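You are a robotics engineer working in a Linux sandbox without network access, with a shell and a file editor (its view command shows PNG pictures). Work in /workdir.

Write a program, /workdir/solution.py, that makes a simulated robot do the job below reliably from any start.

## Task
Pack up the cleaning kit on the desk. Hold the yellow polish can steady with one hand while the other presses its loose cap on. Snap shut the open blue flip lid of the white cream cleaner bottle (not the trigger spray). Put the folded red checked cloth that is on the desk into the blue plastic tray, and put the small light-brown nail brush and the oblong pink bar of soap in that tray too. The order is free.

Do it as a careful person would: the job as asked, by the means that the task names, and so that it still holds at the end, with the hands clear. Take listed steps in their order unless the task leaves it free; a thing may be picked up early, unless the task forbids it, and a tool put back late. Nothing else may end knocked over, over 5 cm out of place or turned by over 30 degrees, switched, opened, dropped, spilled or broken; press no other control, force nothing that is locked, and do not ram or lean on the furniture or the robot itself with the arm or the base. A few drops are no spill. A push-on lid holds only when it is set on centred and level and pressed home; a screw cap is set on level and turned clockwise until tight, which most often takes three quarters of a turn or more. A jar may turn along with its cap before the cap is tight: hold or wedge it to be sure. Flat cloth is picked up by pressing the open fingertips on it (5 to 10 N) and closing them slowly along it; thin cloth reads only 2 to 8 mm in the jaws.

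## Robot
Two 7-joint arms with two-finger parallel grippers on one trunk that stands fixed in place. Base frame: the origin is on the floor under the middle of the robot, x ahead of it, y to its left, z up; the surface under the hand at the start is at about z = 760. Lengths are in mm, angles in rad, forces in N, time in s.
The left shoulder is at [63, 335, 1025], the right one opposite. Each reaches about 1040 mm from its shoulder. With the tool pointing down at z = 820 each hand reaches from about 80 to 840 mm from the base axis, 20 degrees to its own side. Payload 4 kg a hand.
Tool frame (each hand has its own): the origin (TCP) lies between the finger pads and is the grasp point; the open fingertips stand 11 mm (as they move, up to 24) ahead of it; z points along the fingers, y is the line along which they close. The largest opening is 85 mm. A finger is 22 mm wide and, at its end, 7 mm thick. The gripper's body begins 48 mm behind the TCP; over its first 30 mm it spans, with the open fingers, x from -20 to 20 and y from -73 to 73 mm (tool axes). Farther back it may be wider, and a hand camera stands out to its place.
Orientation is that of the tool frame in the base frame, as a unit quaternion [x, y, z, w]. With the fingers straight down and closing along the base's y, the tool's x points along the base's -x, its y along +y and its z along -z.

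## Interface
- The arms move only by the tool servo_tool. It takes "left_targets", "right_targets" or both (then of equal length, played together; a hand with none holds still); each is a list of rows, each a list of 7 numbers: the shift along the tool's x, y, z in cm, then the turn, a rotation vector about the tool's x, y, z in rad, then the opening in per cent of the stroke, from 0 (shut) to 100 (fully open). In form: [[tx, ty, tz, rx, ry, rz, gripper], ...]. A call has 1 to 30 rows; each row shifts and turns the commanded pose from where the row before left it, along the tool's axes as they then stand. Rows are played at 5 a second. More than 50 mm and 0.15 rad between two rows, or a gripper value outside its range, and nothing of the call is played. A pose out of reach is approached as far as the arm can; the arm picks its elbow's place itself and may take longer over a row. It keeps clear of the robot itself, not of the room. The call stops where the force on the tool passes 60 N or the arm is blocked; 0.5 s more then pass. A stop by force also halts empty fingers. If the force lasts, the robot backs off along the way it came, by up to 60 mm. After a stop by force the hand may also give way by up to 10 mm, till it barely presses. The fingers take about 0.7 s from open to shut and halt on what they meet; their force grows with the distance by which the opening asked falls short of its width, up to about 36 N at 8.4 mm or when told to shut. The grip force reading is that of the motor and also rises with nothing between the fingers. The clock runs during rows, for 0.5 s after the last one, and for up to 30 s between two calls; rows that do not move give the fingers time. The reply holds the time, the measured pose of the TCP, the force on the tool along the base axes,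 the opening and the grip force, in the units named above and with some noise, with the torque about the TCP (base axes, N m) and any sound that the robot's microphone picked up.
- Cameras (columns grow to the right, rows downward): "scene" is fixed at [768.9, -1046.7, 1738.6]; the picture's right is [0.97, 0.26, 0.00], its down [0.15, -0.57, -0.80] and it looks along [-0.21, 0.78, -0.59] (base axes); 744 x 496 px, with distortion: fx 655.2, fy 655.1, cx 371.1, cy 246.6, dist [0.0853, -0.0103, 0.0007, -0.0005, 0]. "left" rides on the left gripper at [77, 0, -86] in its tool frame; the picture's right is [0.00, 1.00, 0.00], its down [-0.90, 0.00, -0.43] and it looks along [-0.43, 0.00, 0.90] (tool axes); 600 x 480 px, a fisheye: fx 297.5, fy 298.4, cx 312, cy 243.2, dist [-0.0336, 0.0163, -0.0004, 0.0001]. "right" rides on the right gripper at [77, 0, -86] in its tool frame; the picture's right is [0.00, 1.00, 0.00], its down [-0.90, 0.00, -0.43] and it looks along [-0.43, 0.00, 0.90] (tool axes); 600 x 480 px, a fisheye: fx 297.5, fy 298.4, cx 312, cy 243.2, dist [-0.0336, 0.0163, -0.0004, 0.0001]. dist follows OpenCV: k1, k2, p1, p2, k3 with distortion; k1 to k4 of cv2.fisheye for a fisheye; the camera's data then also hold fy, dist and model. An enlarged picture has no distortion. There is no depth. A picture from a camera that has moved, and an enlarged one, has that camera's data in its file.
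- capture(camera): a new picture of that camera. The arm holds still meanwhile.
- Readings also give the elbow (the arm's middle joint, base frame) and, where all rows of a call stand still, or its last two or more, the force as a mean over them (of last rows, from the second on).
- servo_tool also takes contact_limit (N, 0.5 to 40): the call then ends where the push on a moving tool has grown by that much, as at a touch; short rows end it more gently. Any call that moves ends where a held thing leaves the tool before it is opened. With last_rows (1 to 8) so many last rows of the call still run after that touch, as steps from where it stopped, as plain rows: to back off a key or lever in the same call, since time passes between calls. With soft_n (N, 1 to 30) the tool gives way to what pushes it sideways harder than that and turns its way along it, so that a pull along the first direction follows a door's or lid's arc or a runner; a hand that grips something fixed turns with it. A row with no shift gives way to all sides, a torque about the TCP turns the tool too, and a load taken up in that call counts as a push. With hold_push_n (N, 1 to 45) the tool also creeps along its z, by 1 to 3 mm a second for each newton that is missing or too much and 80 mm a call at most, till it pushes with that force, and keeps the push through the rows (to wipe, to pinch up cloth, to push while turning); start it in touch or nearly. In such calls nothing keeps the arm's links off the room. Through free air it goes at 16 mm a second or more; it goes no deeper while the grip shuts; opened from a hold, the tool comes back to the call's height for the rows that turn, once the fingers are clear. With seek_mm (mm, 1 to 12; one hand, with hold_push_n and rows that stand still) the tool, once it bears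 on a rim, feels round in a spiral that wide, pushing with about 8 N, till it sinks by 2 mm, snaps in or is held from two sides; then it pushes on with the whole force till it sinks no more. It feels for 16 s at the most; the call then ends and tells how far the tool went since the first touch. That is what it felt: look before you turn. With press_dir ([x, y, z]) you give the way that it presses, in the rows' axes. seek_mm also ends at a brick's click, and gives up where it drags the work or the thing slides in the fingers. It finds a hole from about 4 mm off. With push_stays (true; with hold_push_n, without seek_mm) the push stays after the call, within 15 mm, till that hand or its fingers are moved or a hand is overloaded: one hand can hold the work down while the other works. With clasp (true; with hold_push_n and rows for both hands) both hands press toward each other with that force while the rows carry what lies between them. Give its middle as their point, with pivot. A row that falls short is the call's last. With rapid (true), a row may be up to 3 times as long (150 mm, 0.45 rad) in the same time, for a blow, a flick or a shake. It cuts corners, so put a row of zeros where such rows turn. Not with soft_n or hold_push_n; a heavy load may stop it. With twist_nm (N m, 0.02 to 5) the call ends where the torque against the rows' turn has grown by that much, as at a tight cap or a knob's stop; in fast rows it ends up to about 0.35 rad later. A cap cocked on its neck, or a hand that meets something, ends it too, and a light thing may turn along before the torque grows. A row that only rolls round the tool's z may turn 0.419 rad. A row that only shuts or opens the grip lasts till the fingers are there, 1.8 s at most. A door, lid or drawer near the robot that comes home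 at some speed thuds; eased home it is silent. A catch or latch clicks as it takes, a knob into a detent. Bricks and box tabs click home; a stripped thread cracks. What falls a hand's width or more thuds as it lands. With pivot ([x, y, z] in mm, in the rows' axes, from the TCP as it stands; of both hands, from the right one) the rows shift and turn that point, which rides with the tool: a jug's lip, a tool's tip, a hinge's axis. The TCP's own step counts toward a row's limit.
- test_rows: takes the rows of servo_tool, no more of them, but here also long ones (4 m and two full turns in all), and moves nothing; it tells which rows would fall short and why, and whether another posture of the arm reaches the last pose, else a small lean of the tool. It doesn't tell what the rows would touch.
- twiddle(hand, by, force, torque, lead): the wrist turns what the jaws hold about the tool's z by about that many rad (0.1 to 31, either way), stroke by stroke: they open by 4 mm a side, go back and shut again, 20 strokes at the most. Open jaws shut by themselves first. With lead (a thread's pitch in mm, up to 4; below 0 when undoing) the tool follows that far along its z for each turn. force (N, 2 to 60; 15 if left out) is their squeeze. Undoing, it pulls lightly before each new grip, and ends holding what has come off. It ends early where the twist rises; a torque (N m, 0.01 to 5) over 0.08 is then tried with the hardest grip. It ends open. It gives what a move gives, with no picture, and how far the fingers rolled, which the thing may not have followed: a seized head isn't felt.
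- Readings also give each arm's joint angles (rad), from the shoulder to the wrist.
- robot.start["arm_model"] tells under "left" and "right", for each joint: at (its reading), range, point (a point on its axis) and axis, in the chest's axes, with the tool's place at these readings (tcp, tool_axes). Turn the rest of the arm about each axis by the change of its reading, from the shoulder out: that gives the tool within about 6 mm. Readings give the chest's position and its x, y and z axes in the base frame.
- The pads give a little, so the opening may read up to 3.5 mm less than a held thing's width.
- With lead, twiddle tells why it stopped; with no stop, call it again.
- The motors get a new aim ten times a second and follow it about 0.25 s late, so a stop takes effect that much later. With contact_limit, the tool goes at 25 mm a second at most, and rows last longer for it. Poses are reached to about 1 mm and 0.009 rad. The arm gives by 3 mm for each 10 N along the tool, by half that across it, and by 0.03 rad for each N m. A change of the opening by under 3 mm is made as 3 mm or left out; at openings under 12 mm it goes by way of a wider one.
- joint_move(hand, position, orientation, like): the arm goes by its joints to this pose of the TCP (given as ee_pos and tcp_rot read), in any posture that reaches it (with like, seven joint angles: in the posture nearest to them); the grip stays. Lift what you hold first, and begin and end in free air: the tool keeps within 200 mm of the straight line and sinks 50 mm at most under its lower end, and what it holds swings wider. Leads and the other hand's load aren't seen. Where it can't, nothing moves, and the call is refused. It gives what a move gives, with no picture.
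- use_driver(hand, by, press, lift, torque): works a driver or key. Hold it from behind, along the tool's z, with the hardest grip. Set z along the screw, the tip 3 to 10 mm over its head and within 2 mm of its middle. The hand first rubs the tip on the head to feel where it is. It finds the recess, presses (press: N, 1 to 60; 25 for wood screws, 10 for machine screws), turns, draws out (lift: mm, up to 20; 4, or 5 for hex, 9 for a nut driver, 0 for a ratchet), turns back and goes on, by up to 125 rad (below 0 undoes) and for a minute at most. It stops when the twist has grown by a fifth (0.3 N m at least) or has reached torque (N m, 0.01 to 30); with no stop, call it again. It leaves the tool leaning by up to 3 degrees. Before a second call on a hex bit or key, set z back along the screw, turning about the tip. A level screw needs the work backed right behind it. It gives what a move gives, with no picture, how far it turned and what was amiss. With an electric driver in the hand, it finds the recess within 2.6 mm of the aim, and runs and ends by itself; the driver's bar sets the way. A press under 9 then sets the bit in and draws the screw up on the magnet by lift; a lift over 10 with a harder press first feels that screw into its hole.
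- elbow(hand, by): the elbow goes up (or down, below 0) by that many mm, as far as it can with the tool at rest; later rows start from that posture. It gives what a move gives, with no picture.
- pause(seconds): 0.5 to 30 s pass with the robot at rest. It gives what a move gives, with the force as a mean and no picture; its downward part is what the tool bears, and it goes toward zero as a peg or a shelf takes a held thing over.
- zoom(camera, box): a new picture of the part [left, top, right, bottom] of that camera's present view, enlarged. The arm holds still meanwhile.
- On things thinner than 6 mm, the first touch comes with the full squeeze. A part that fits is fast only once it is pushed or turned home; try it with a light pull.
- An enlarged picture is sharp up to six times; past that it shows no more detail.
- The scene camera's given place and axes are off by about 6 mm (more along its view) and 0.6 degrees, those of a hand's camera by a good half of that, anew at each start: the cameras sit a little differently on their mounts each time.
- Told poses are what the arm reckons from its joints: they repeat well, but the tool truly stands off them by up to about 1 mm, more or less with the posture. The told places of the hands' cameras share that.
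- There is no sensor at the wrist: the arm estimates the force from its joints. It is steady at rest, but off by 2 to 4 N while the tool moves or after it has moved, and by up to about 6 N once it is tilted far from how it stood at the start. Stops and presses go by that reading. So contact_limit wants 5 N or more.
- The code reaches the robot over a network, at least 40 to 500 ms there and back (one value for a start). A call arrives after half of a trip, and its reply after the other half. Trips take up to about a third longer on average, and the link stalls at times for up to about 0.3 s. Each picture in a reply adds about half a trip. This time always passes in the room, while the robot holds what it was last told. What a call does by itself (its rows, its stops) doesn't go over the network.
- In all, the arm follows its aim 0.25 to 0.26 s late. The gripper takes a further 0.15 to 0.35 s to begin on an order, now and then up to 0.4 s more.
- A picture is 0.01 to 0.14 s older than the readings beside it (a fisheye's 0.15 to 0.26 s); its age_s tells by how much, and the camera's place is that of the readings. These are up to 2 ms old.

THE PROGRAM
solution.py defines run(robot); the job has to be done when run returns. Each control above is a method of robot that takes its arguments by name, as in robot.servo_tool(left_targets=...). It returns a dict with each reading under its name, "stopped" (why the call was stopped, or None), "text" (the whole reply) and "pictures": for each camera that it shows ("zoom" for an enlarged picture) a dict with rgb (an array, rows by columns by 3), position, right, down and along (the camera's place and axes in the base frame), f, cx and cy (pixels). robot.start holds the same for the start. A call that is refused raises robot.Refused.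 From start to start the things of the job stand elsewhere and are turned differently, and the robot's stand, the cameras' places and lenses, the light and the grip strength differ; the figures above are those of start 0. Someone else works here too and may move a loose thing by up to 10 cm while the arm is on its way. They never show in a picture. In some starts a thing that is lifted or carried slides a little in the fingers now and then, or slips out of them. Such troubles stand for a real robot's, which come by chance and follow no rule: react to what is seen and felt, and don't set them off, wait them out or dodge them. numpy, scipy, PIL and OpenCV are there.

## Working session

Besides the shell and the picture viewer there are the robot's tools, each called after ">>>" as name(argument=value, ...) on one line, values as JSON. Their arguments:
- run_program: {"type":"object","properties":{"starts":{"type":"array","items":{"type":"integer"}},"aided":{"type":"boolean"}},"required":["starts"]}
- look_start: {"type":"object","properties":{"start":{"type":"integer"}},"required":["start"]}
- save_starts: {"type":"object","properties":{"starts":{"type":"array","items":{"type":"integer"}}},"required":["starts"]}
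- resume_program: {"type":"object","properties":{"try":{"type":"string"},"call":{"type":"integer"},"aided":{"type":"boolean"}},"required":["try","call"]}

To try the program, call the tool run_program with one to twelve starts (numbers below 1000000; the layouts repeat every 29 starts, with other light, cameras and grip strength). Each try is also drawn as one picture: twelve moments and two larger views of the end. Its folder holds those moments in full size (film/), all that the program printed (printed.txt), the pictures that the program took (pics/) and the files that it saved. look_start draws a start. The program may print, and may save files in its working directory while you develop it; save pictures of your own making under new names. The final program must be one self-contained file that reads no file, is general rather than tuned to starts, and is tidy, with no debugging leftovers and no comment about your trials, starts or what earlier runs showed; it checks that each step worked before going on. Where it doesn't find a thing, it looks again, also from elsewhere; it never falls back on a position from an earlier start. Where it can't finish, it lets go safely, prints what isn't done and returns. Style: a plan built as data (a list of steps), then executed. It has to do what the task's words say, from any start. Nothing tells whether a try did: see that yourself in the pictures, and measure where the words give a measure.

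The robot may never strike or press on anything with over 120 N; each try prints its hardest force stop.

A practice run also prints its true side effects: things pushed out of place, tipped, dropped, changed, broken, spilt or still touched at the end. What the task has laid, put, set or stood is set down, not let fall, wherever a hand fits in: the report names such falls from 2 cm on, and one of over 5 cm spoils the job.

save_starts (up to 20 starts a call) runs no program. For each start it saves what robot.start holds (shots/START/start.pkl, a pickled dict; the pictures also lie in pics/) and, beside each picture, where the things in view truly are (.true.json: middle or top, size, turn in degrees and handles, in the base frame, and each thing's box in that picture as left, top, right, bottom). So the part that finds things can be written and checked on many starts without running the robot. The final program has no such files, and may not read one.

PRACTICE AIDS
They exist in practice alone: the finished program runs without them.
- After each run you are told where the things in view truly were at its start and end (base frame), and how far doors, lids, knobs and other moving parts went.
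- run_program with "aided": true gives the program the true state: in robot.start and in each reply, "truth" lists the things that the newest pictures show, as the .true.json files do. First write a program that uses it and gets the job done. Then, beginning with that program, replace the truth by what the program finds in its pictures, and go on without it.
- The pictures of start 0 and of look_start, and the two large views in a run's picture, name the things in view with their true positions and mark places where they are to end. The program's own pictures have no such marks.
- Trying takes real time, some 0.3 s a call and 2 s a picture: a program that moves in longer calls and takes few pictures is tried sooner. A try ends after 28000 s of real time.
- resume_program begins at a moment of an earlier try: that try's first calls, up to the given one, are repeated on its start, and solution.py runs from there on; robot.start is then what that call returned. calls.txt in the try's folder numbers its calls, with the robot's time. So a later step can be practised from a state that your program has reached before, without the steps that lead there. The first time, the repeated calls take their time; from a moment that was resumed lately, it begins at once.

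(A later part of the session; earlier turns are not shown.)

```bash
cd /workdir && cat dev/ends.py; ls runs/047_start744 runs/047_start744/film; for d in runs/047_*; do echo "== $d"; cat $d/printed.txt; grep -ci "click\|snap" $d/calls.txt; grep -i "thud\|left the tool\|leaves\|slip" $d/calls.txt | head; done; python3 dev/ends.py 047
```

```text
import sys,glob,cv2,numpy as np
ims=[]
for d in sorted(glob.glob(f'/workdir/runs/{sys.argv[1]}_start*')):
    f=sorted(glob.glob(d+'/film/*'))[-1]; im=cv2.imread(f); im=cv2.resize(im,(400,int(400*im.shape[0]/im.shape[1])),interpolation=cv2.INTER_AREA)
    cv2.putText(im,d.split('start')[-1],(8,im.shape[0]-8),0,.7,(0,255,255),2); ims.append(im)
while len(ims)%4: ims.append(np.zeros_like(ims[0]))
cv2.imwrite('/workdir/view/a.png',np.vstack([np.hstack(ims[i:i+4]) for i in range(0,len(ims),4)]))
runs/047_start744:
calls.txt
film
film.png
pics
printed.txt
solution.py

runs/047_start744/film:
00_0s.png
01_23s.png
02_48s.png
03_73s.png
04_95s.png
05_121s.png
06_146s.png
07_177s.png
08_211s.png
09_268s.png
10_317s.png
11_352s.png
== runs/047_start704
All done.
0
== runs/047_start725
All done.
0
== runs/047_start730
All done.
0
== runs/047_start741
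All done.
0
== runs/047_start744
All done.
0
== runs/047_start753
All done.
0
== runs/047_start766
All done.
0
== runs/047_start767
All done.
0
== runs/047_start777
All done.
0
== runs/047_start787
All done.
0
```

View /workdir/view/a.png

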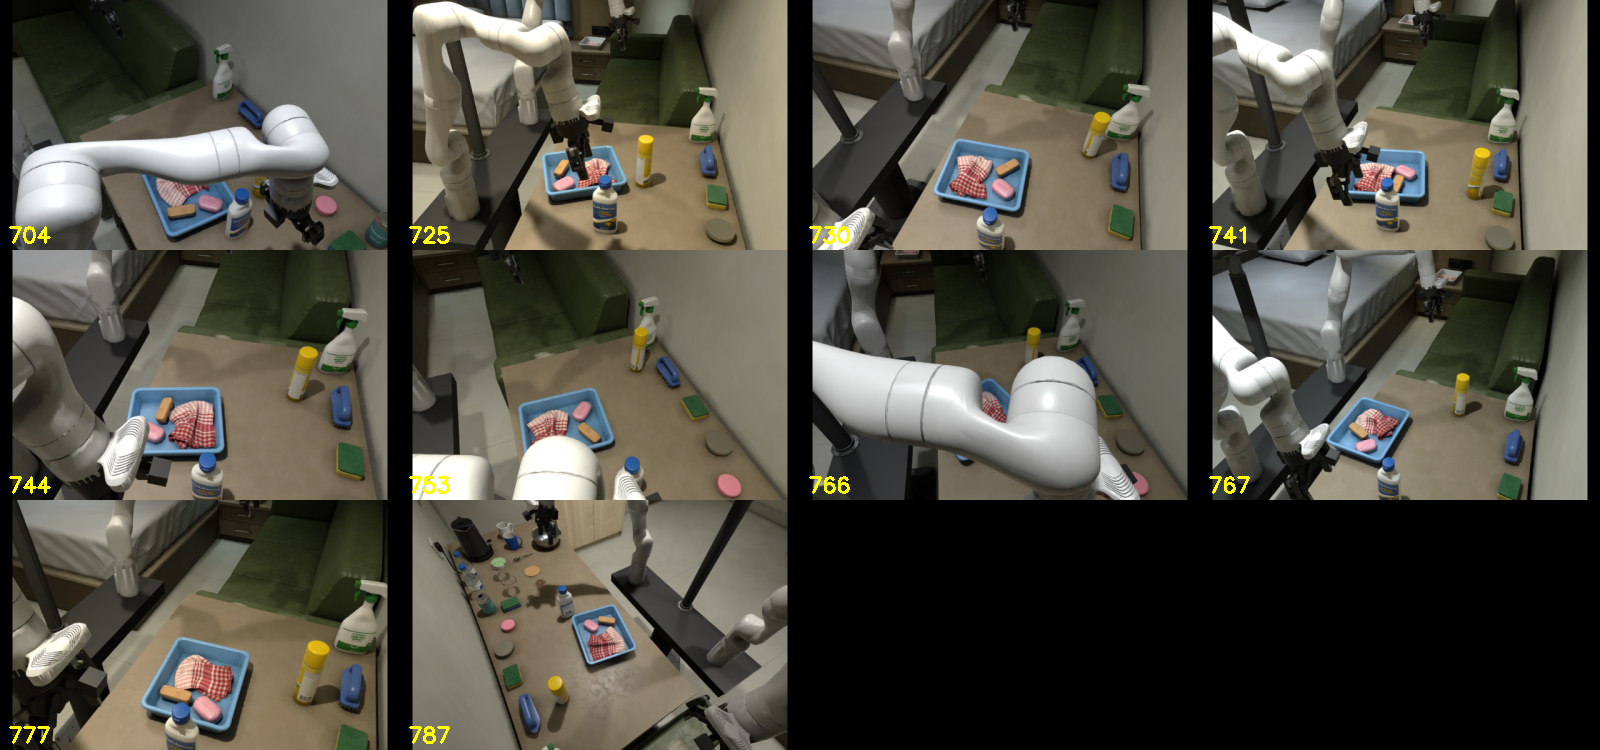

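```bash
cd /workdir && cat runs/047_start744/calls.txt | head -160
```

```text
1 7.4 s joint_move
2 18.2 s joint_move
3 18.5 s capture
4 19.4 s capture
5 23.2 s servo_tool
6 23.4 s capture
7 27.1 s servo_tool
8 27.3 s capture
9 36.2 s servo_tool
10 39.9 s servo_tool
11 40.2 s capture
12 42.4 s servo_tool
13 42.7 s capture
14 45.6 s servo_tool
15 45.8 s capture
16 48.4 s servo_tool
17 48.7 s capture
18 51.5 s servo_tool
19 54.5 s servo_tool
20 61.2 s servo_tool
21 63.2 s servo_tool
22 65.1 s servo_tool
23 67.1 s servo_tool
24 69.6 s servo_tool
25 70.8 s servo_tool
26 72.8 s servo_tool
27 75.5 s servo_tool
28 75.7 s capture
29 78.7 s servo_tool
30 78.9 s capture
31 81.0 s servo_tool
32 81.3 s capture
33 86.0 s servo_tool
34 90.0 s servo_tool
35 90.2 s capture
36 94.8 s servo_tool
37 95.0 s capture
38 98.9 s servo_tool
39 102.4 s servo_tool
40 103.8 s servo_tool
41 106.1 s servo_tool
42 107.5 s servo_tool
43 113.1 s servo_tool
44 116.2 s servo_tool
45 120.6 s servo_tool
46 120.8 s capture
47 121.3 s capture
48 130.0 s servo_tool
49 131.8 s servo_tool
50 133.5 s servo_tool
51 135.2 s servo_tool
52 137.7 s servo_tool
53 138.1 s capture
54 140.2 s servo_tool
55 140.5 s capture
56 143.3 s servo_tool
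57 143.6 s capture
58 145.7 s servo_tool
59 149.0 s servo_tool
60 149.3 s capture
61 153.2 s servo_tool
62 153.5 s capture
63 156.1 s servo_tool
64 158.4 s servo_tool
65 159.8 s servo_tool
66 166.7 s servo_tool
67 167.0 s capture
68 167.4 s capture
69 172.3 s servo_tool
70 175.0 s servo_tool
71 176.8 s servo_tool
72 179.3 s servo_tool
73 180.9 s servo_tool
74 183.4 s servo_tool
75 183.6 s capture
76 185.6 s servo_tool
77 185.9 s capture
78 188.1 s servo_tool
79 188.3 s capture
80 190.6 s servo_tool
81 193.9 s servo_tool
82 194.2 s capture
83 197.2 s servo_tool
84 197.5 s capture
85 200.4 s servo_tool
86 202.7 s servo_tool
87 204.1 s servo_tool
88 210.6 s servo_tool
89 210.9 s capture
90 211.3 s capture
91 217.7 s servo_tool
92 220.1 s servo_tool
93 221.4 s servo_tool
94 222.9 s servo_tool
95 224.7 s servo_tool
96 226.5 s servo_tool
97 231.9 s servo_tool
98 232.2 s capture
99 234.2 s servo_tool
100 234.5 s capture
101 236.5 s servo_tool
102 236.8 s capture
103 245.6 s servo_tool
104 253.5 s joint_move
105 257.3 s servo_tool
106 257.6 s capture
107 261.8 s servo_tool
108 262.0 s capture
109 265.5 s servo_tool
110 267.7 s servo_tool
111 271.4 s servo_tool
112 273.2 s servo_tool
113 278.2 s servo_tool
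114 278.6 s capture
115 281.6 s servo_tool
116 281.9 s capture
117 284.9 s servo_tool
118 287.0 s servo_tool
119 288.4 s servo_tool
120 292.9 s servo_tool
121 295.0 s servo_tool
122 295.3 s capture
123 296.4 s servo_tool
124 296.7 s capture
125 300.7 s servo_tool
126 302.7 s servo_tool
127 304.7 s servo_tool
128 307.2 s servo_tool
129 309.7 s servo_tool
130 311.0 s servo_tool
131 313.1 s servo_tool
132 314.1 s servo_tool
133 316.8 s servo_tool
134 318.8 s servo_tool
135 320.4 s servo_tool
136 321.7 s servo_tool
137 323.8 s servo_tool
138 328.3 s servo_tool
139 332.3 s servo_tool
140 334.1 s servo_tool
141 335.9 s servo_tool
142 338.6 s servo_tool
143 342.5 s servo_tool
144 351.0 s joint_move
145 352.3 s servo_tool
```

```bash
cd /workdir && python3 - <<'E'
import cv2,glob,numpy as np
pos={744:(303,125),730:(295,133),777:(313,172),753:(240,100),787:(158,190),741:(279,172),725:(245,160),767:(262,145)}
ims=[]
for s,(x,y) in pos.items():
    f=sorted(glob.glob(f'runs/047_start{s}/film/*'))[-1]; im=cv2.imread(f); k=im.shape[1]/400
    x,y=int(x*k),int(y*k); h=int(40*k); w=int(30*k)
    c=im[max(y-h,0):y+h,max(x-w,0):x+w]; c=cv2.resize(c,(360,480),interpolation=cv2.INTER_CUBIC)
    cv2.putText(c,str(s),(8,470),0,.8,(0,255,255),2); ims.append(c)
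print(im.shape)
cv2.imwrite('view/a.png',np.vstack([np.hstack(ims[:4]),np.hstack(ims[4:])]))
E
grep -n "def \|^class " solution.py | sed -n 1,200p
```

```text
(400, 640, 3)
23:class Trouble(Exception):
27:class Moved(Trouble):
31:def cost_of(option):
36:def cheapest(options, complaint):
46:def unit(v):
50:def spin(axis, angle):
61:def facing(heading, pitch, bank=0.0):
67:def stacked(*columns):
72:def grid(*axes):
77:def wrapped(angle, period=2 * math.pi):
82:class Pose:
87:    def __getitem__(self, index):
90:    def shifted(self, by):
93:    def raised(self, mm):
96:    def backed(self, mm):
99:    def carry(self, points):
103:    def attitude(self):
107:    def turn_to(self, other):
111:    def gap(self, other):
115:    def toward(self, other, count):
122:def turned_about(point, R):
141:class Thing:
150:    def size(self):
154:    def corner(self):
158:    def middle(self):
162:    def axes(self):
165:    def local(self, points):
168:    def placed(self, points):
171:    def shaped(self, points):
178:def ring(length, width, corner, z):
186:def body(kind, *levels):
192:def disc(radius, low, high):
219:def coloured_parts(thing):
229:def plan_distance(local, half, corner):
235:def column_distance(beside, above):
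240:def distance(thing, points):
259:def between(x, low, high, soft):
264:def outlines(mask):
268:def hulls(mask):
277:def pink(c):
282:def red(c):
286:def wood(c):
291:def yellow(c):
295:def deep_yellow(c):
299:def light_blue(c):
303:def dark_blue(c):
308:def white(c):
312:def desk_brown(c):
322:class View:
325:    def __init__(self, picture, tint=None, balls=None, shift=0.0):
348:    def project(self, points):
361:    def rays(self, pixels):
370:    def sample(self, image, points):
374:    def desk_tint(self):
381:    def free_of(self, balls):
394:    def colour(self, test):
399:    def telling(self, test):
404:def level(z, xs, ys, step):
409:def mount_error(view, tool):
426:def past_walls(others, feet, eye, spots):
437:class Window:
441:    def __init__(self, view, thing, others, slack):
464:    def paint(self, parts):
473:    def cover(self, solids):
476:    def match(self, parts):
480:    def tally(self, parts):
502:def nudged(thing, freedom, mm):
512:def match(thing, windows):
517:def fitted(thing, windows, steps):
539:def agreement(thing, windows):
548:def likely_places(kind, views, others, xs, ys):
567:def first_guesses(kind, foot, fallen):
577:def find(kind, views, others=(), near=None, fallen=False):
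600:def yellow_edge(view, guess, begins):
623:def find_cloth(views, xs, ys):
639:class Clutter:
644:    def __init__(self, views, things):
656:        def shown(maps, height):
674:    def look_up(self, table, points):
678:    def distance(self, points):
681:    def edge_distance(self, points):
694:def shoulder(side):
698:def bearing(side, point):
704:def fingertip(opening):
709:def hand_balls(opening):
721:def posture(side, pose):
740:def in_reach(joints, far, margin):
744:def strain(side, pose, wrist):
753:def balls_round(centres, radii):
757:def arm_balls(side, pose, opening, load=None, elbow=None):
768:class Arm:
771:    def __init__(self, robot, side):
782:    def read(self, reply):
789:    def balls(self):
792:    def play(self, rows, **options):
801:    def row(self, shift=(0, 0, 0), turn=(0, 0, 0)):
804:    def follow(self, poses, step, **options):
817:    def move(self, *poses, step=35, **options):
828:    def creep(self, pose):
832:    def sink(self, depth, force, step=2.0):
836:    def grip(self, opening):
841:    def swing(self, pose, tries=3):
858:def station(x, y, heading, pitch):
877:def filling(thing, grasp):
883:def ways_out(side, pose):
891:class Desk:
894:    def __init__(self, robot):
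904:    def other(self, arm):
909:    def look(self, arm):
916:    def note(self, kind, views, near=None):
926:    def sight(self, kind, views):
933:    def confirm(self, arm, kind, tolerance):
940:    def tour(self, lookouts):
947:    def inspect(self, arm, kind):
962:    def survey(self, wanted):
974:    def locate(self, kinds):
988:    def clearance(self, balls, skip=(), other=None):
1000:    def rate(self, side, stages, opening, skip=(), other=None, wrist=DOWN, least=6):
1011:    def route(self, arm, goal):
1015:        def gaps_at(poses):
1024:        def length(start, end):
1028:        def fall_risk(points):
1031:        def toll(start, end, count):
1057:    def travel(self, arm, goal):
1068:    def park(self, arm):
1071:    def nearer_arm(self, kind):
1074:    def close_in(self, arm, kind, grasp, distances):
1099:def approach(grasps, farthest=90):
1103:def picking(grasps):
1107:def holds(arm, kind):
1112:def check_hold(arm, kind):
1117:def lift(desk, arm, thing, height):
1128:def lower_to_touch(arm, height):
1140:def release(arm, opening):
1145:def press_home(arm, forces):
1159:def tip_on(point, R, lead=0.0):
1165:def hand_off(arm):
1175:def carries(cost, arm, hold):
1180:def can_options(desk):
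1194:def can_plan(desk, price, limit=np.inf):
1206:def can_way_is_clear(desk, arm, hold, shift, least=12):
1216:def retreat(desk, arm, hold, least=4):
1223:def take_can(desk, arm, hold):
1232:def carry_can(desk, arm, shift):
1245:def leave_can(desk, arm):
1252:def with_room(desk, planner):
1254:    def best():
1267:    def in_the_way(arm, pose, can):
1280:def touch_top(desk, thing, shift=0.0):
1285:    def options():
1298:def drag_clear(desk, kind):
1318:def within_reach(desk, kind, planner):
1329:def lid_stroke(bottle, R, angles):
1338:def shut_lid(desk):
1368:def in_tray(desk, kind):
1375:def berth(desk, side, thing, grasp, opening, near=None):
1398:def carry_to_tray(desk, arm, thing, grasp, opening, height):
1412:def leave_in_tray(desk, arm, laid, opening):
1421:def cloth_pinch(desk):
1436:def pinch(arm):
1448:def stow_cloth(desk):
1470:def bar_grasps(desk, thing):
1494:def stow_bar(desk, kind):
1522:def cap_is_upright(desk):
1532:def free_spots(desk):
1539:def best_spot(desk, side, spots, pitches):
1548:def cap_moves(desk, spots, turns, closed=None):
1564:def take_cap(desk, arm, grasp):
1570:def move_cap(desk, spots, turns, closed=None):
1589:def right_cap(desk):
1599:def capping(desk, side, can, holder_balls):
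1617:def capping_plan(desk, limit=np.inf):
1619:    def price(arm, pose, can):
1625:def handier_spots(desk, limit):
1636:def present_can(desk, holder, shift):
1649:def centre_cap(desk, holder, capper):
1664:def set_cap_on(desk, holder, capper, seat):
1677:def press_cap(desk, capper):
1700:def cap_can(desk):
1727:def get_ready(desk):
1734:def put_back(desk, arm):
1739:def let_go(desk, arm):
1753:class Step:
1760:def stowing(kind, name, do):
1775:def attempt(desk, action, subject):
1784:def carry_out(desk, step):
1790:def run(robot):
```

View /workdir/view/a.png

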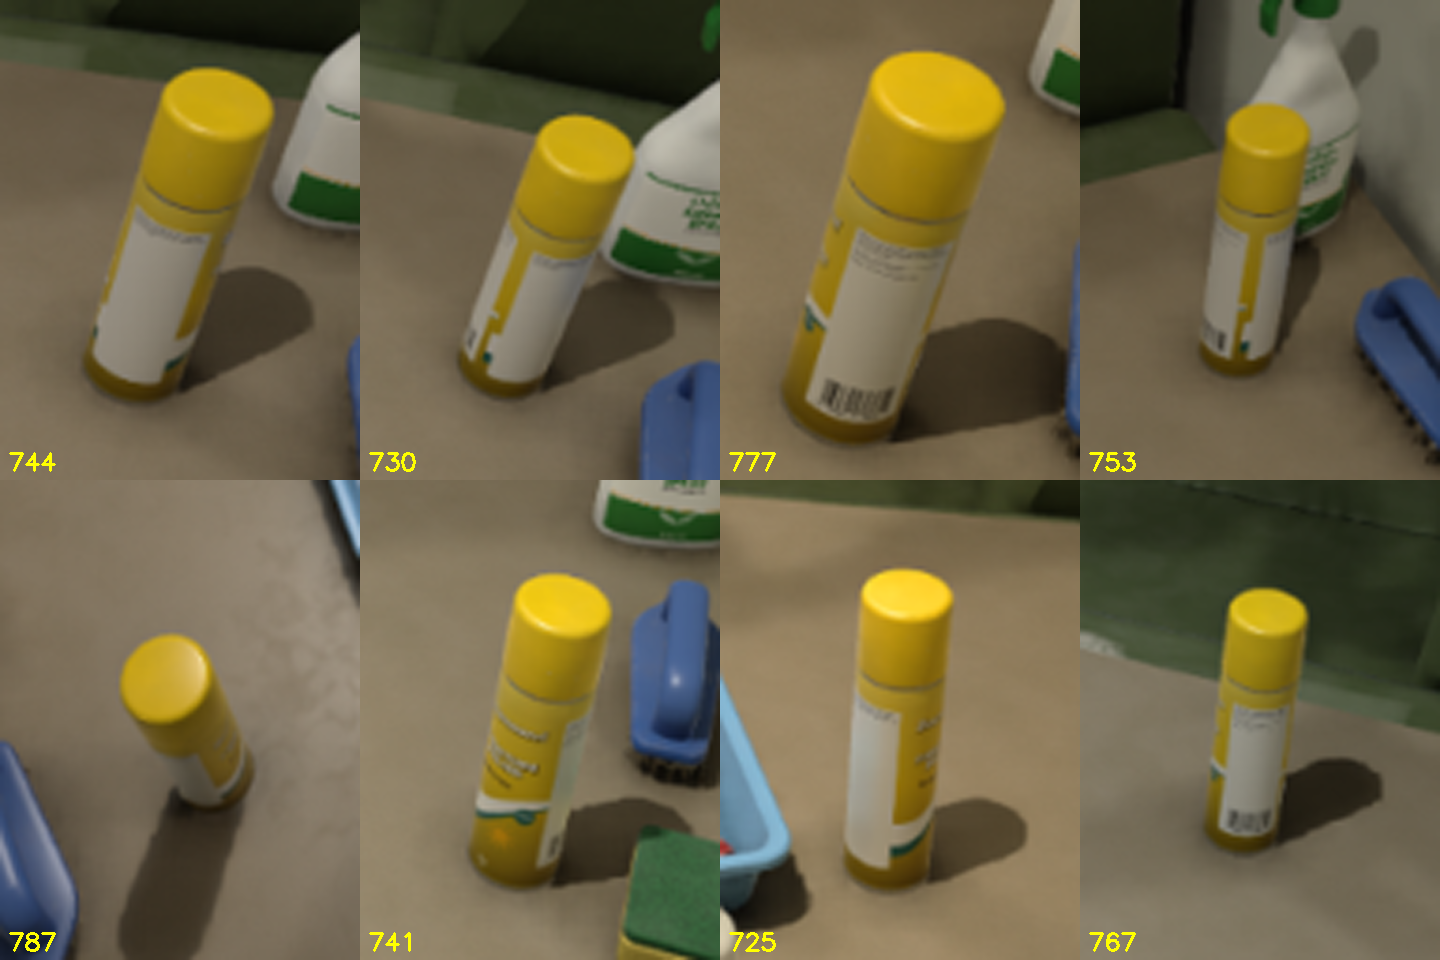

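```bash
cd /workdir && sed -n 1,30p solution.py && sed -n 1096,1345p solution.py
```

```text
"""Pack up the cleaning kit: shut the flip lid, fill the tray and cap the polish can.

Things are found by laying their outlines over colour maps of the pictures.  Hand poses are
picked from many candidates by reach and by clearance, and every step is checked by touch,
sound or sight before the next begins.  Lengths are in mm, angles in rad, forces in N.
"""
import itertools
import math
from dataclasses import dataclass, replace
from functools import partial

import cv2
import numpy as np
from scipy import ndimage
from scipy.spatial.distance import cdist
from scipy.spatial.transform import Rotation

DESK = 760.0
UP = np.array([0.0, 0.0, 1.0])
rad = np.radians


class Trouble(Exception):
    """A step did not go as it should; it is begun again from a fresh look."""


class Moved(Trouble):
    """A thing was not where the step expected it, but its new place has been seen."""


EASY_PITCH = {"soap": 55, "brush": 28}  # in degrees; held more aslant, it tends to swing in the fingers


def approach(grasps, farthest=90):
    return [grasps, grasps.backed(farthest / 2), grasps.backed(farthest)]


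def picking(grasps):
    return approach(grasps) + [grasps.raised(45)]


def holds(arm, kind):
    low, high = HELD_WIDTHS[kind]
    return low < arm.width < high


def check_hold(arm, kind):
    if not holds(arm, kind):
        raise Trouble(f"the {kind} is not in the {arm.side} hand, whose jaws read {arm.width:.0f} mm")


def lift(desk, arm, thing, height):
    """Raise the thing that the jaws have shut on, and check that it comes along."""
    check_hold(arm, thing.kind)
    arm.held, arm.load, arm.source = thing.kind, filling(thing, arm.pose), arm.pose
    del desk.things[thing.kind]
    desk.unsure.add(thing.kind)
    desk.handled.add(thing.kind)
    arm.move(arm.pose.raised(height), step=15)
    check_hold(arm, thing.kind)


def lower_to_touch(arm, height):
    """Sink until something bears the load, expected with the TCP at this height; tells whether it does.
    An early touch counts only if it comes again, and a miss only once the tool has got well below."""
    for _ in range(4):
        top = arm.pose.p[2]
        touched = arm.sink(max(top - height, 0) + 10, 6, step=3)
        now = arm.pose.p[2]
        if (now < height + 3 or top - now < 3) if touched else now < height - 5:
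            break
    return touched


def release(arm, opening):
    arm.grip(opening)
    arm.held = arm.load = None


def press_home(arm, forces):
    """Press down harder and harder until something is heard to snap; tells whether it was."""
    down = -UP @ arm.pose.R
    for force in forces:
        if arm.snapped:
            break
        if force <= MOST_PUSH:
            arm.play([arm.row()] * 6, hold_push_n=force, press_dir=down.tolist())
        else:
            step = down * force * GIVE / 8
            arm.play([arm.row(step)] * 8 + [arm.row()] * 3 + [arm.row(-step)] * 8)
    return arm.snapped


def tip_on(point, R, lead=0.0):
    """Poses that put the lowest edge of the shut fingertips on a point; lead picks a place along that edge."""
    edge = stacked(-11 * np.tanh(30 * R[..., 2, 0]), lead, fingertip(0))
    return Pose(point - (R @ edge[..., None])[..., 0], R)


def hand_off(arm):
    arm.move(arm.pose.raised(65), step=15)
    arm.grip(STROKE)


# --------------------------------------------------------------------------- holding the can

CAN_GRIP = 118.0                        # the height over its foot at which it is held


def carries(cost, arm, hold):
    return [(cost + 3 + far / 50, arm, hold, spin(2, rad(way)) @ [far, 0, 0])
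            for far in (45, 90, 140, 200) for way in range(0, 360, 30)]


def can_options(desk):
    """Options (cost, arm, grasp, shift) for holding and carrying the can; once it is held, for carrying it on."""
    foot, options = desk.things["can"].foot, []
    for side, arm in desk.arms.items():
        if arm.held == "can":
            return carries(0, arm, arm.pose)
        headings = bearing(side, foot) + rad(np.arange(-72, 73, 12))
        holds = turned_about(foot + CAN_GRIP * UP, facing(headings, rad(85)))
        costs = desk.rate(side, approach(holds, 120), STROKE, ("can",), wrist=LEVEL)
        for i in np.flatnonzero(np.isfinite(costs)):
            options += [(costs[i], arm, holds[i], np.zeros(3)), *carries(costs[i], arm, holds[i])]
    return options


def can_plan(desk, price, limit=np.inf):
    """The best of those options under a limit, where price(arm, pose, can) is the cost of ending up there."""
    can, best = desk.things["can"], (np.inf,)
    for cost, arm, hold, shift in sorted(can_options(desk), key=cost_of):
        if cost < limit and can_way_is_clear(desk, arm, hold, shift):
            stretch = max(posture(arm.side, hold.shifted(shift))[2] - 680, 0) / 8
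            total = cost + stretch + price(arm, hold.shifted(shift), replace(can, foot=can.foot + shift))
            if total < limit:
                best, limit = (total, arm, hold, shift), total
    return best


def can_way_is_clear(desk, arm, hold, shift, least=12):
    """Whether the can may be carried by this shift, and the hand then be drawn back from it."""
    if not shift.any():
        return True
    way = hold.toward(hold.shifted(shift), 9)
    gaps = desk.clearance(arm_balls(arm.side, way.raised(6), STROKE, filling(desk.things["can"], hold)), ("can",))
    return (np.isfinite(strain(arm.side, way[1:], LEVEL)).all() and gaps.min() > min(least, gaps[0] - 1)
            and desk.clutter.edge_distance(way.p)[-1] > 50 and retreat(desk, arm, way[-1], least) >= 60)


def retreat(desk, arm, hold, least=4):
    """How far the open hand can back away from the can."""
    way = hold.toward(hold.backed(120), 9)
    clear = desk.clearance(arm_balls(arm.side, way, STROKE), ("can", "cap")) > least
    return 15 * np.cumprod(clear[1:]).sum()


def take_can(desk, arm, hold):
    desk.park(desk.other(arm))
    desk.close_in(arm, "can", hold, (120, 60))
    arm.grip(0)
    check_hold(arm, "can")
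    arm.held = "can"
    desk.things["can"] = Thing("can", np.array([*arm.pose.p[:2], DESK]))


def carry_can(desk, arm, shift):
    """Carry the can just clear of the desk and stand it down again, still held."""
    if not shift.any():
        return
    start = arm.pose
    if desk.can_home is None:
        desk.can_home = desk.things["can"].foot
    arm.move(start.raised(7), start.raised(7).shifted(shift), step=10)
    desk.things["can"] = Thing("can", np.array([*arm.pose.p[:2], DESK]))
    lower_to_touch(arm, start.p[2])
    check_hold(arm, "can")


def leave_can(desk, arm):
    release(arm, STROKE)
    arm.move(arm.pose.backed(retreat(desk, arm, arm.pose)), step=15)


# --------------------------------------------------------------------------- making room for a grasp

def with_room(desk, planner):
    """The cheapest of a planner's options (cost, arm, pose, ...), after standing the can aside if it is in the way."""
    def best():
        return min(planner(), key=cost_of, default=(np.inf,))

    choice = best()
    if choice[0] < 3 or "can" not in desk.things:
        return choice
    can = desk.things.pop("can")
    freer = best()
    desk.things["can"] = can
    if choice[0] <= freer[0] + 3:
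        return choice
    balls = np.vstack([arm_balls(freer[1].side, pose, STROKE) for pose in approach(freer[2])])

    def in_the_way(arm, pose, can):
        return 0 if (distance(can, balls[:, :3]) - balls[:, 3]).min() > 30 else np.inf

    plan = can_plan(desk, in_the_way)
    if not np.isfinite(plan[0]):
        return choice
    _, holder, hold, shift = plan
    take_can(desk, holder, hold)
    carry_can(desk, holder, shift)
    leave_can(desk, holder)
    return best()


def touch_top(desk, thing, shift=0.0):
    """Let shut fingertips down on a thing's top, with room to shift them; returns the arm, and whether they met it."""
    pitch, heading, aside = grid(rad([0, 15, 30, 45]), rad(np.arange(0, 360, 15)), [0, -9, 9])
    tops = tip_on(thing.placed(stacked(0, aside, thing.size[2])), facing(heading, pitch))

    def options():
        for side, arm in desk.arms.items():
            cost = desk.rate(side, [tops.raised(60), tops, tops.shifted(shift)], 0, (thing.kind,), least=2)
            cost += desk.rate(side, [tops.raised(60)], STROKE) + pitch + np.abs(aside) / 6
            yield cost.min(), arm, tops[np.argmin(cost)]

    arm, top = cheapest([with_room(desk, options)], f"the {thing.kind} is out of reach")
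    desk.park(desk.other(arm))
    desk.travel(arm, top.raised(60))
    arm.grip(0)
    return arm, lower_to_touch(arm, top.p[2])


def drag_clear(desk, kind):
    """Slide a thing that no grasp reaches out to where it has more room, by its top or, if that is open, by its rim."""
    thing = desk.things[kind]
    far, way = grid([30, 55, 80, 110], rad(np.arange(0, 360, 15)))
    shifts = far[:, None] * spin(2, way)[..., 0]
    balls = filling(thing, Pose(-8 * UP, np.eye(3)))
    gaps = desk.clearance(balls + np.linspace(0, stacked(*shifts.T, 0), 8)[:, :, None], (kind,))
    rolls = (np.abs(np.cos(way - thing.yaw)) > 0.55) & (kind == "cap" and thing.tipped > 0)
    inland = desk.clutter.edge_distance(thing.foot + shifts) > 70
    clear = (gaps.min(axis=0) > min(gaps[0, 0] - 1, 5)) & inland & ~rolls
    cost = np.maximum(70 - gaps[-1], 0) / 5 + far / 50 + np.maximum(thing.foot[0] + shifts[:, 0] - 760, 0) / 15
    shift, = cheapest(zip(cost[clear], shifts[clear]), f"no grasp reaches the {kind}")
    arm, touched = touch_top(desk, thing, shift)
    pressing = {"hold_push_n": 7, "press_dir": (-UP @ arm.pose.R).tolist()}
    arm.follow([arm.pose.shifted(shift)], 6, **(pressing if touched else {"contact_limit": 10}))
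    hand_off(arm)
    desk.things[kind] = replace(thing, foot=thing.foot + shift)
    raise Moved(f"the {kind} had to be drawn out first")


def within_reach(desk, kind, planner):
    """A planner's best choice of grasp on a thing; where there is none, the thing is drawn out for another try."""
    cost, *choice = with_room(desk, planner)
    if not np.isfinite(cost):
        desk.handled.add(kind)
        drag_clear(desk, kind)
    return choice


# --------------------------------------------------------------------------- the flip lid

def lid_stroke(bottle, R, angles):
    """Poses whose fingertips lie on the back of the lid when it stands open by these angles.  They
    work outward from its middle to its front as it comes down."""
    lead = -7 * np.sign(R[..., 1] @ bottle.axes[:, 0])
    levers = np.interp(angles, rad([0, 45]), [36, 29])
    return [tip_on(bottle.placed(HINGE + spin(1, angle) @ [-lever, 0, LID_TOP + 3]), R, lead)
            for angle, lever in zip(angles, levers)]


def shut_lid(desk):
    """Swing the lid over with the shut fingertips and press it until it clicks."""
    arm = desk.nearer_arm("bottle")
    desk.park(desk.other(arm))
    bottle = desk.inspect(arm, "bottle")
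    angles = np.linspace(min(max(bottle.lid + rad(32), rad(112)), rad(170)), 0, 12)
    R = facing(*grid(bottle.yaw + rad([90, -90]), rad([0, 15, 30])))
    stroke = lid_stroke(bottle, R, angles)
```

```bash
cd /workdir && sed -n 1345,1802p solution.py
```

```text
    stroke = lid_stroke(bottle, R, angles)
    cost = desk.rate(arm.side, [stroke[0].raised(55), stroke[0], stroke[-1]], 0, ("bottle",), desk.other(arm).balls())
    R, = cheapest(zip(cost + 2 * R[:, 2, 0], R), "the flip lid is out of reach")
    stroke = lid_stroke(bottle, R, angles)
    desk.travel(arm, stroke[0].raised(55))
    desk.confirm(arm, "bottle", 10)
    arm.grip(0)
    arm.creep(stroke[0])
    arm.snapped = False
    arm.follow(stroke[1:], 3, contact_limit=15)
    clicked = arm.pose.gap(stroke[-1])[0] < 8 and press_home(arm, PRESSES)
    hand_off(arm)
    if desk.inspect(arm, "bottle").lid < rad(40) and clicked:
        desk.fastened.add("bottle")


# --------------------------------------------------------------------------- filling the tray

FLOOR = 3.0                             # the tray's floor stands this far over the desk
OVER_RIM = 70.0                         # a height over that floor which clears the rim
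GATHERED = (170, 135, 42)               # size of the cloth once it has been pinched up and set down


def in_tray(desk, kind):
    if kind in desk.unsure or "tray" not in desk.things:
        return False
    thing = desk.things[kind]
    return plan_distance(desk.things["tray"].local(thing.foot), TRAY_FLOOR, 12) < (-45 if kind == "cloth" else -5)


def berth(desk, side, thing, grasp, opening, near=None):
    """The best place in the tray for a thing that is taken by this grasp, if need be near an earlier
    choice: its cost, the tool's pose and the thing as it will lie."""
    tray = desk.things["tray"]
    heading, pitch = grasp.attitude()
    x, y, yaw = grid(np.arange(-102, 103, 12.0), np.arange(-80, 81, 10.0), tray.yaw + rad(np.arange(0, 360, 15)))
    feet = tray.placed(stacked(x, y, FLOOR))
    edges = Pose(feet, spin(2, yaw)).carry(ring(*thing.size[:2], thing.corner, 10)[::2])
    room = -plan_distance(tray.local(edges), TRAY_FLOOR, 12).max(axis=1)
    x, y, yaw, feet, edges, room = (each[room > 0] for each in (x, y, yaw, feet, edges, room))
    poses = Pose(feet + spin(2, yaw - heading) @ (grasp.p - thing.foot), facing(yaw, pitch))
    stages = [poses, poses.raised(OVER_RIM + SAGS[thing.kind])]
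    cost = desk.rate(side, stages, opening, (thing.kind, "cloth"), least=4)
    cost += np.maximum(8 - room, 0) / 8 - np.abs(x) / 40 + np.abs(y) / (30 if thing.kind == "cloth" else -60)
    for kind in ("cloth", "soap", "brush"):
        if kind != thing.kind and kind in desk.things:
            gap = distance(desk.things[kind], np.concatenate([edges, feet[:, None]], axis=1)).min(axis=1)
            cost += np.maximum(12 - gap, 0) / 3 + np.where((gap < 3) & ("cloth" not in (kind, thing.kind)), np.inf, 0)
    far, angle = (near or grasp).gap(poses)
    best = np.argmin(cost + (far / 100 + angle) * (1 if near else 0.1))
    return cost[best], poses[best], replace(thing, foot=feet[best], yaw=thing.yaw + yaw[best] - heading)


def carry_to_tray(desk, arm, thing, grasp, opening, height):
    """Bring the held thing to this height over its place in the tray; returns the pose to set it down at."""
    pose = None
    for _ in range(4):
        tray = desk.things["tray"]
        pose, laid = cheapest([berth(desk, arm.side, thing, grasp, opening, pose)], f"no room for the {thing.kind}")
        desk.travel(arm, pose.raised(height))
        check_hold(arm, thing.kind)
        seen = desk.sight("tray", [desk.look(each) for each in desk.arms.values()])
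        if np.linalg.norm(seen.foot - tray.foot) < 8 and abs(wrapped(seen.yaw - tray.yaw, math.pi)) < 0.06:
            return pose, laid
    raise Trouble("the tray does not stay put")


def leave_in_tray(desk, arm, laid, opening):
    """Let go, rise and see where the thing lies."""
    release(arm, opening)
    arm.move(arm.pose.raised(75), step=15)
    desk.things[laid.kind] = laid
    arm.grip(STROKE)
    desk.inspect(arm, laid.kind)


def cloth_pinch(desk):
    """The best arm and pinch: in the cloth's middle, or as near it as leaves the fingers room."""
    cloth = desk.things["cloth"]
    x, y, turn = grid(*[np.arange(-75, 76, 15)] * 2, rad(np.arange(0, 360, 15)))
    spots = stacked(x, y, 45)
    on = plan_distance(spots, np.divide(cloth.size[:2], 2), 40) < -22
    grasps = Pose(cloth.placed(spots[on]), facing(cloth.yaw + turn[on], 0))
    price = (np.hypot(x, y) / 15 + 2 * np.abs(np.sin(2 * turn)))[on]
    options = []
    for side, arm in desk.arms.items():
        cost = price + desk.rate(side, approach(grasps, 120) + [grasps.raised(-30)], STROKE, ("cloth",), least=15)
        options += zip(cost + np.linalg.norm(cloth.foot - shoulder(side)) / 200, itertools.repeat(arm), grasps)
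    return cheapest(options, "the cloth is out of reach")


def pinch(arm):
    """Shut the fingers slowly while their tips bear on the cloth; where they lose it, press again and go on."""
    for _ in range(6):
        arm.asked = min(arm.width, STROKE)
        arm.play([arm.row()] * 3, hold_push_n=8)
        rows = []
        for arm.asked in np.linspace(arm.asked, 0, int(arm.asked / 4) + 2)[1:]:
            rows.append(arm.row())
        if not arm.play(rows + rows[-1:] * 3, hold_push_n=8):
            return


def stow_cloth(desk):
    """Pinch the cloth up and let it down into one end of the tray."""
    arm, grasp = cloth_pinch(desk)
    hang = 170 + np.linalg.norm((grasp.p - desk.things["cloth"].foot)[:2])
    desk.park(desk.other(arm))
    desk.travel(arm, grasp.backed(130))
    for back in (50, 0):
        if "cloth" not in desk.handled:  # one look can't place a rumpled cloth
            desk.confirm(arm, "cloth", 40)
        arm.creep(grasp.backed(back))
    if not lower_to_touch(arm, DESK + 16):
        raise Trouble("the fingertips did not meet the cloth")
    pinch(arm)
    grasp = Pose(np.array([*arm.pose.p[:2], DESK + 34]), arm.pose.R)
    cloth = Thing("cloth", np.array([*arm.pose.p[:2], DESK]), grasp.attitude()[0], extent=GATHERED)
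    lift(desk, arm, cloth, hang)
    pose, laid = carry_to_tray(desk, arm, cloth, grasp, 50, hang + 15)
    arm.follow([pose], 15, contact_limit=8)
    check_hold(arm, "cloth")
    leave_in_tray(desk, arm, laid, 50)


def bar_grasps(desk, thing):
    """The best option (cost, arm, grasp) across an oblong thing, if there is any.  The jaws may stand
    askew to it: it turns to them as they shut."""
    width, height = thing.size[1], thing.size[2] - (15 if thing.kind == "soap" else 11)
    flip, skew, pitch, bank, slide = grid([0, 180], range(-27, 28, 9), [0, 12, 24, 34, 44, 54],
                                          [-8, 0, 8], [-14, 0, 14])
    R = facing(thing.yaw + rad(flip + skew), rad(pitch), rad(bank))
    tips = np.array([(x, y, fingertip(width)) for x in (-10, 10) for y in (-width / 2 - 6, width / 2 + 6)])
    short = 2 - height - (R[:, 2] @ tips.T).min(axis=1)
    grasps = Pose(thing.placed(stacked(slide, 0, height)), R).backed((short / -R[:, 2, 2])[:, None])
    price = (skew / 18) ** 2 + np.abs(bank) / 5 + np.abs(slide) / 7 + (pitch / EASY_PITCH[thing.kind]) ** 2
    options = []
    for side, arm in desk.arms.items():
        cost = price + desk.rate(side, picking(grasps), OPENINGS[thing.kind], (thing.kind,))
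        for tilt in np.unique(pitch):
            best = np.argmin(np.where(pitch == tilt, cost, np.inf))
            if pitch[best] == tilt:
                options.append((cost[best], arm, grasps[best]))
    for option in sorted(options, key=cost_of):
        if np.isfinite(option[0]) and np.isfinite(berth(desk, option[1].side, thing, option[2], width + 14)[0]):
            return [option]
    return []


def stow_bar(desk, kind):
    """Take the soap or the brush and set it down on the tray's floor."""
    arm, grasp = within_reach(desk, kind, partial(bar_grasps, desk, desk.things[kind]))
    desk.park(desk.other(arm))
    arm.grip(OPENINGS[kind])
    grasp = desk.close_in(arm, kind, grasp, (90, 40))
    arm.grip(0)
    thing = desk.things[kind]
    thing = replace(thing, yaw=thing.yaw + wrapped(grasp.attitude()[0] - thing.yaw, math.pi))
    lift(desk, arm, thing, 45)
    opening = arm.width + 14
    pose, laid = carry_to_tray(desk, arm, thing, grasp, opening, OVER_RIM + SAGS[kind])
    arm.follow([pose.raised(20)], 5, contact_limit=10)
    lower_to_touch(arm, pose.p[2])
    leave_in_tray(desk, arm, laid, opening)


# --------------------------------------------------------------------------- the cap

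CAP_GRIP = 34.0                         # the height over its rim at which it is held for capping
CAP_TURN = 30.0                         # and the height at which it is held for moving, however it lies
CAP_SQUEEZE = 47.0                      # an opening that holds the thin cap without crushing it
AWKWARD = 12                            # a cost of capping over which the cap is first stood elsewhere
# Pairs of pitches, in degrees, at which the cap may be taken and set down.
QUARTER_TURNS = [(-45, 30), (-30, 45), (-15, 58)]
NO_TURNS = [(pitch, pitch) for pitch in (-15, 0, 15, 30, 45)]


def cap_is_upright(desk):
    """Feel for the closed end on top of the cap."""
    cap = desk.things["cap"]
    if cap.tipped:
        return False
    arm, touched = touch_top(desk, cap)
    hand_off(arm)
    return touched


def free_spots(desk):
    """Places for the middle of the cap that have room round them."""
    spots = level(DESK + CAP_TURN, (420, 860), (-400, 420), 40).reshape(-1, 3)
    room = desk.clearance(stacked(*spots.T, 0)[:, None], ("cap",))
    return spots[(room > 75) & (desk.clutter.edge_distance(spots) > 90)]


def best_spot(desk, side, spots, pitches):
    """The best option (cost, spot, heading) for reaching one of these spots at all these pitches."""
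    index, heading = grid(np.arange(len(spots)), rad(np.arange(0, 360, 20)))
    stages = [stage for pitch in pitches for stage in approach(Pose(spots[index], facing(heading, pitch)))]
    far = np.linalg.norm(spots[index] - desk.things["cap"].foot, axis=1)
    cost = desk.rate(side, stages, STROKE, ("cap",)) + far / 200
    return min(zip(cost, spots[index], heading), key=cost_of, default=(np.inf, None, None))


def cap_moves(desk, spots, turns, closed=None):
    """Options (cost, arm, grasp, last pose) for taking the cap at one pitch and setting it down on a spot
    at another.  The end toward the camera rises as the pitch grows."""
    cap = desk.things["cap"]
    headings = rad(np.arange(0, 360, 9))
    skew = np.abs(wrapped(headings - cap.yaw - math.pi / 2, math.pi)) * cap.tipped
    for (side, arm), pitches in itertools.product(desk.arms.items(), rad(turns)):
        spot_cost, spot, heading = best_spot(desk, side, spots, pitches)
        for first, second in (pitches, pitches[::-1]) if np.isfinite(spot_cost) else ():
            grasps = turned_about(cap.foot + CAP_TURN * UP, facing(headings, first))
            cost = spot_cost + (skew / 0.3) ** 2 + desk.rate(side, picking(grasps), STROKE, ("cap",))
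            wrong_way = closed is not None and np.cos(headings - closed) * (second - first) < 0
            cost[(skew > 0.5) | wrong_way] = np.inf
            yield cost.min(), arm, grasps[np.argmin(cost)], Pose(spot, facing(heading, second))


def take_cap(desk, arm, grasp):
    desk.close_in(arm, "cap", grasp, (90, 45))
    arm.grip(CAP_SQUEEZE)
    lift(desk, arm, desk.things["cap"], 45)


def move_cap(desk, spots, turns, closed=None):
    """Set the cap down on one of these spots.  Takes and returns the heading of a lying cap's closed
    end, where that is known."""
    stood = not desk.things["cap"].tipped
    arm, grasp, goal = within_reach(desk, "cap", partial(cap_moves, desk, spots, turns, closed))
    desk.park(desk.other(arm))
    take_cap(desk, arm, grasp)
    desk.travel(arm, goal.raised(45))
    lower_to_touch(arm, goal.p[2] + 3)
    check_hold(arm, "cap")
    release(arm, STROKE)
    arm.move(arm.pose.backed(90), step=15)
    heading, pitch = goal.attitude()
    laid = stood and abs(pitch - grasp.attitude()[1]) > rad(45)
    desk.things["cap"] = Thing("cap", goal.p - CAP_TURN * UP, heading + math.pi / 2, tipped=int(laid))
    lies = desk.inspect(arm, "cap").tipped and laid
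    return heading + math.pi * (pitch < grasp.attitude()[1]) if lies else None


def right_cap(desk):
    """Stand a cap that may have fallen over on its rim again."""
    closed = None
    for _ in range(5):
        if cap_is_upright(desk):
            return
        closed = move_cap(desk, free_spots(desk), QUARTER_TURNS, closed)
    raise Trouble("the cap can't be stood on its rim")


def capping(desk, side, can, holder_balls):
    """The cost of the best way to cap the held can, the grasp on the cap and the pose that seats it."""
    heading, pitch = np.meshgrid(rad(np.arange(0, 360, 15)), rad([0, 12, 22, 31, 39, 46]))
    R = facing(heading.ravel(), pitch.ravel())
    picks = turned_about(desk.things["cap"].foot + CAP_GRIP * UP, R)
    seats = picks.shifted(can.foot + CAP_SEAT * UP - desk.things["cap"].foot)
    seat_cost = desk.rate(side, [seats, seats.raised(55)], STROKE, ("cap", "can"), holder_balls).reshape(pitch.shape)
    if not np.isfinite(seat_cost).any():
        return np.inf, None, None
    can_balls = np.column_stack([can.foot + np.array(FILLINGS["can"])[:, :3], np.array(FILLINGS["can"])[:, 3] - 6])
    pick_cost = desk.rate(side, picking(picks), STROKE, ("cap", "can"),
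                          np.vstack([holder_balls, can_balls])).reshape(pitch.shape)
    total = pick_cost.min(axis=1) + seat_cost.min(axis=1) + (pitch[:, 0] / rad(40)) ** 2
    row = np.argmin(total)
    pick, seat = (row * pitch.shape[1] + np.argmin(cost[row]) for cost in (pick_cost, seat_cost))
    return total[row], picks[pick], seats[seat]


def capping_plan(desk, limit=np.inf):
    """The best option (cost, arm, grasp, shift) for holding the can while the other hand caps it."""
    def price(arm, pose, can):
        return cost_of(capping(desk, desk.other(arm).side, can, arm_balls(arm.side, pose, SIZES["can"][0])))

    return can_plan(desk, price, limit)


def handier_spots(desk, limit):
    """The spots from which capping would cost least, if that is less than this."""
    cap, spots, costs = desk.things["cap"], free_spots(desk), []
    for spot in spots:
        desk.things["cap"] = Thing("cap", spot - CAP_TURN * UP)
        costs.append(cost_of(capping_plan(desk, limit)))
        limit = min(limit, costs[-1] + 1)
    desk.things["cap"] = cap
    return spots[np.less(costs, limit)]


def present_can(desk, holder, shift):
    """Carry the held can by the planned shift, and further if the other hand still can't cap it there.
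    Returns the grasp on the cap and the pose that seats it."""
    complaint = "the cap can't be brought to the can"
    for _ in range(3):
        carry_can(desk, holder, shift)
        cost, grasp, seat = capping(desk, desk.other(holder).side, desk.things["can"], holder.balls())
        if np.isfinite(cost):
            return grasp, seat
        *_, shift = cheapest([capping_plan(desk)], complaint)
    raise Trouble(complaint)


def centre_cap(desk, holder, capper):
    """Steer the cap over the can by the holding hand's camera; returns how far it has to sink."""
    hang = -CAP_GRIP * UP
    for _ in range(5):
        check_hold(capper, "cap")
        view = desk.look(holder)
        seat = yellow_edge(view, desk.things["can"].foot + BAND[1] * UP, begins=False) + (CAP_SEAT - BAND[1]) * UP
        hang = yellow_edge(view, capper.pose.p + hang, begins=True) - capper.pose.p
        way = seat - capper.pose.p - hang
        if np.linalg.norm(way[:2]) < 1.6:
            return -way[2]
        capper.move(capper.pose.shifted(way * [1, 1, 0]), step=5)
    raise Trouble("the cap can't be centred over the can")


def set_cap_on(desk, holder, capper, seat):
    """Let the held cap down over the can's dome until it sits on its seat."""
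    desk.travel(capper, seat.raised(55))
    for _ in range(3):
        capper.move(Pose(np.array([*capper.pose.p[:2], seat.p[2] + 37]), seat.R), step=8)
        seated = capper.pose.p[2] - centre_cap(desk, holder, capper)
        capper.snapped = False
        if lower_to_touch(capper, seated) and capper.pose.p[2] < seated + 6:
            return check_hold(capper, "cap")
    capper.move(capper.pose.raised(40), step=8)
    raise Trouble("the cap does not sit down on the can")


def press_cap(desk, capper):
    """Press the cap by its sides and, if that is not enough, on its top.  If it won't snap on, take it off again."""
    seated, load = capper.pose, capper.load
    if press_home(capper, PRESSES[:2]):
        desk.fastened.add("can")
    release(capper, STROKE)
    capper.move(seated.raised(55), step=12)
    if "can" not in desk.fastened:
        capper.grip(0)
        top = tip_on(desk.things["can"].foot + (CAP_SEAT + SIZES["cap"][2]) * UP, seated.R)
        capper.move(top.raised(15), step=10)
        if lower_to_touch(capper, top.p[2]) and press_home(capper, PRESSES[1:]):
            desk.fastened.add("can")
        capper.move(top.raised(40), step=12)
        capper.grip(STROKE)
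    if "can" not in desk.fastened:
        capper.creep(seated)
        capper.grip(CAP_SQUEEZE)
        capper.held, capper.load = "cap", load
        capper.move(seated.raised(55), step=8)
        raise Trouble("the cap did not snap on")


def cap_can(desk):
    """Hold the can with one hand; with the other set the cap on and press it home."""
    if "cap" in desk.handled:
        right_cap(desk)
    plan = capping_plan(desk)
    spots = handier_spots(desk, cost_of(plan) - 3) if cost_of(plan) > AWKWARD else ()
    if len(spots):
        move_cap(desk, spots, NO_TURNS)
        right_cap(desk)
        plan = capping_plan(desk)
    holder, hold, shift = cheapest([plan], "the can can't be held where it is needed")
    capper = desk.other(holder)
    take_can(desk, holder, hold)
    grasp, seat = present_can(desk, holder, shift)
    take_cap(desk, capper, grasp)
    set_cap_on(desk, holder, capper, seat)
    press_cap(desk, capper)
    desk.park(capper)
    if desk.can_home is not None:
        shifts = np.linspace(desk.can_home - desk.things["can"].foot, 0, 8)
        carry_can(desk, holder, next(each for each in shifts if can_way_is_clear(desk, holder, holder.pose, each, 4)))
    desk.things["cap"] = Thing("cap", desk.things["can"].foot + CAP_SEAT * UP)
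    leave_can(desk, holder)


# --------------------------------------------------------------------------- the job

def get_ready(desk):
    """Turn both hands' cameras toward the desk and take stock of it."""
    for side, pose in LOOKOUTS[:2]:
        desk.arms[side].swing(pose)
    desk.survey(KINDS)


def put_back(desk, arm):
    """Bring the held thing over the place it was taken from."""
    desk.travel(arm, arm.source.raised(170 if arm.held == "cloth" else 45))


def let_go(desk, arm):
    """After trouble: set down whatever is held, and open the jaws clear of it."""
    if arm.held == "can":
        leave_can(desk, arm)
    if arm.held and holds(arm, arm.held):
        attempt(desk, put_back, arm)
    if arm.held and holds(arm, arm.held):
        lower_to_touch(arm, arm.source.p[2])
        release(arm, arm.width + 20)
        arm.move(arm.pose.raised(70), step=15)
    release(arm, STROKE)


@dataclass
class Step:
    what: str
    needs: tuple                        # the things whose places it has to know
    do: callable
    done: callable


def stowing(kind, name, do):
    return Step(f"put the {name} in the tray", (kind, "tray"), do, partial(in_tray, kind=kind))


PLAN = [
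    Step("look over the desk", (), get_ready, lambda desk: desk.clutter is not None),
    Step("snap the flip lid shut", ("bottle",), shut_lid, lambda desk: "bottle" in desk.fastened),
    stowing("cloth", "cloth", stow_cloth),
    stowing("soap", "soap", partial(stow_bar, kind="soap")),
    stowing("brush", "nail brush", partial(stow_bar, kind="brush")),
    Step("press the cap on the can", ("can", "cap"), cap_can, lambda desk: "can" in desk.fastened),
]
ROUNDS, TRIES = 2, 4


def attempt(desk, action, subject):
    """Returns the trouble that the action ran into, if any."""
    try:
        return action(desk, subject)
    except (Trouble, desk.robot.Refused) as trouble:
        print(trouble)
        return trouble


def carry_out(desk, step):
    desk.locate(step.needs)
    if not step.done(desk):
        step.do(desk)


def run(robot):
    desk = Desk(robot)
    for step in PLAN * ROUNDS:
        for _ in range(TRIES):
            trouble = None if step.done(desk) else attempt(desk, carry_out, step)
            if trouble:
                desk.unsure.update(() if isinstance(trouble, Moved) else step.needs)
                for arm in sorted(desk.arms.values(), key=lambda each: each.held == "can"):
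                    attempt(desk, let_go, arm)
    for arm in desk.arms.values():
        attempt(desk, Desk.park, arm)
    undone = [step.what for step in PLAN if not step.done(desk)]
    print("Not done: " + "; ".join(undone) if undone else "All done.")
```

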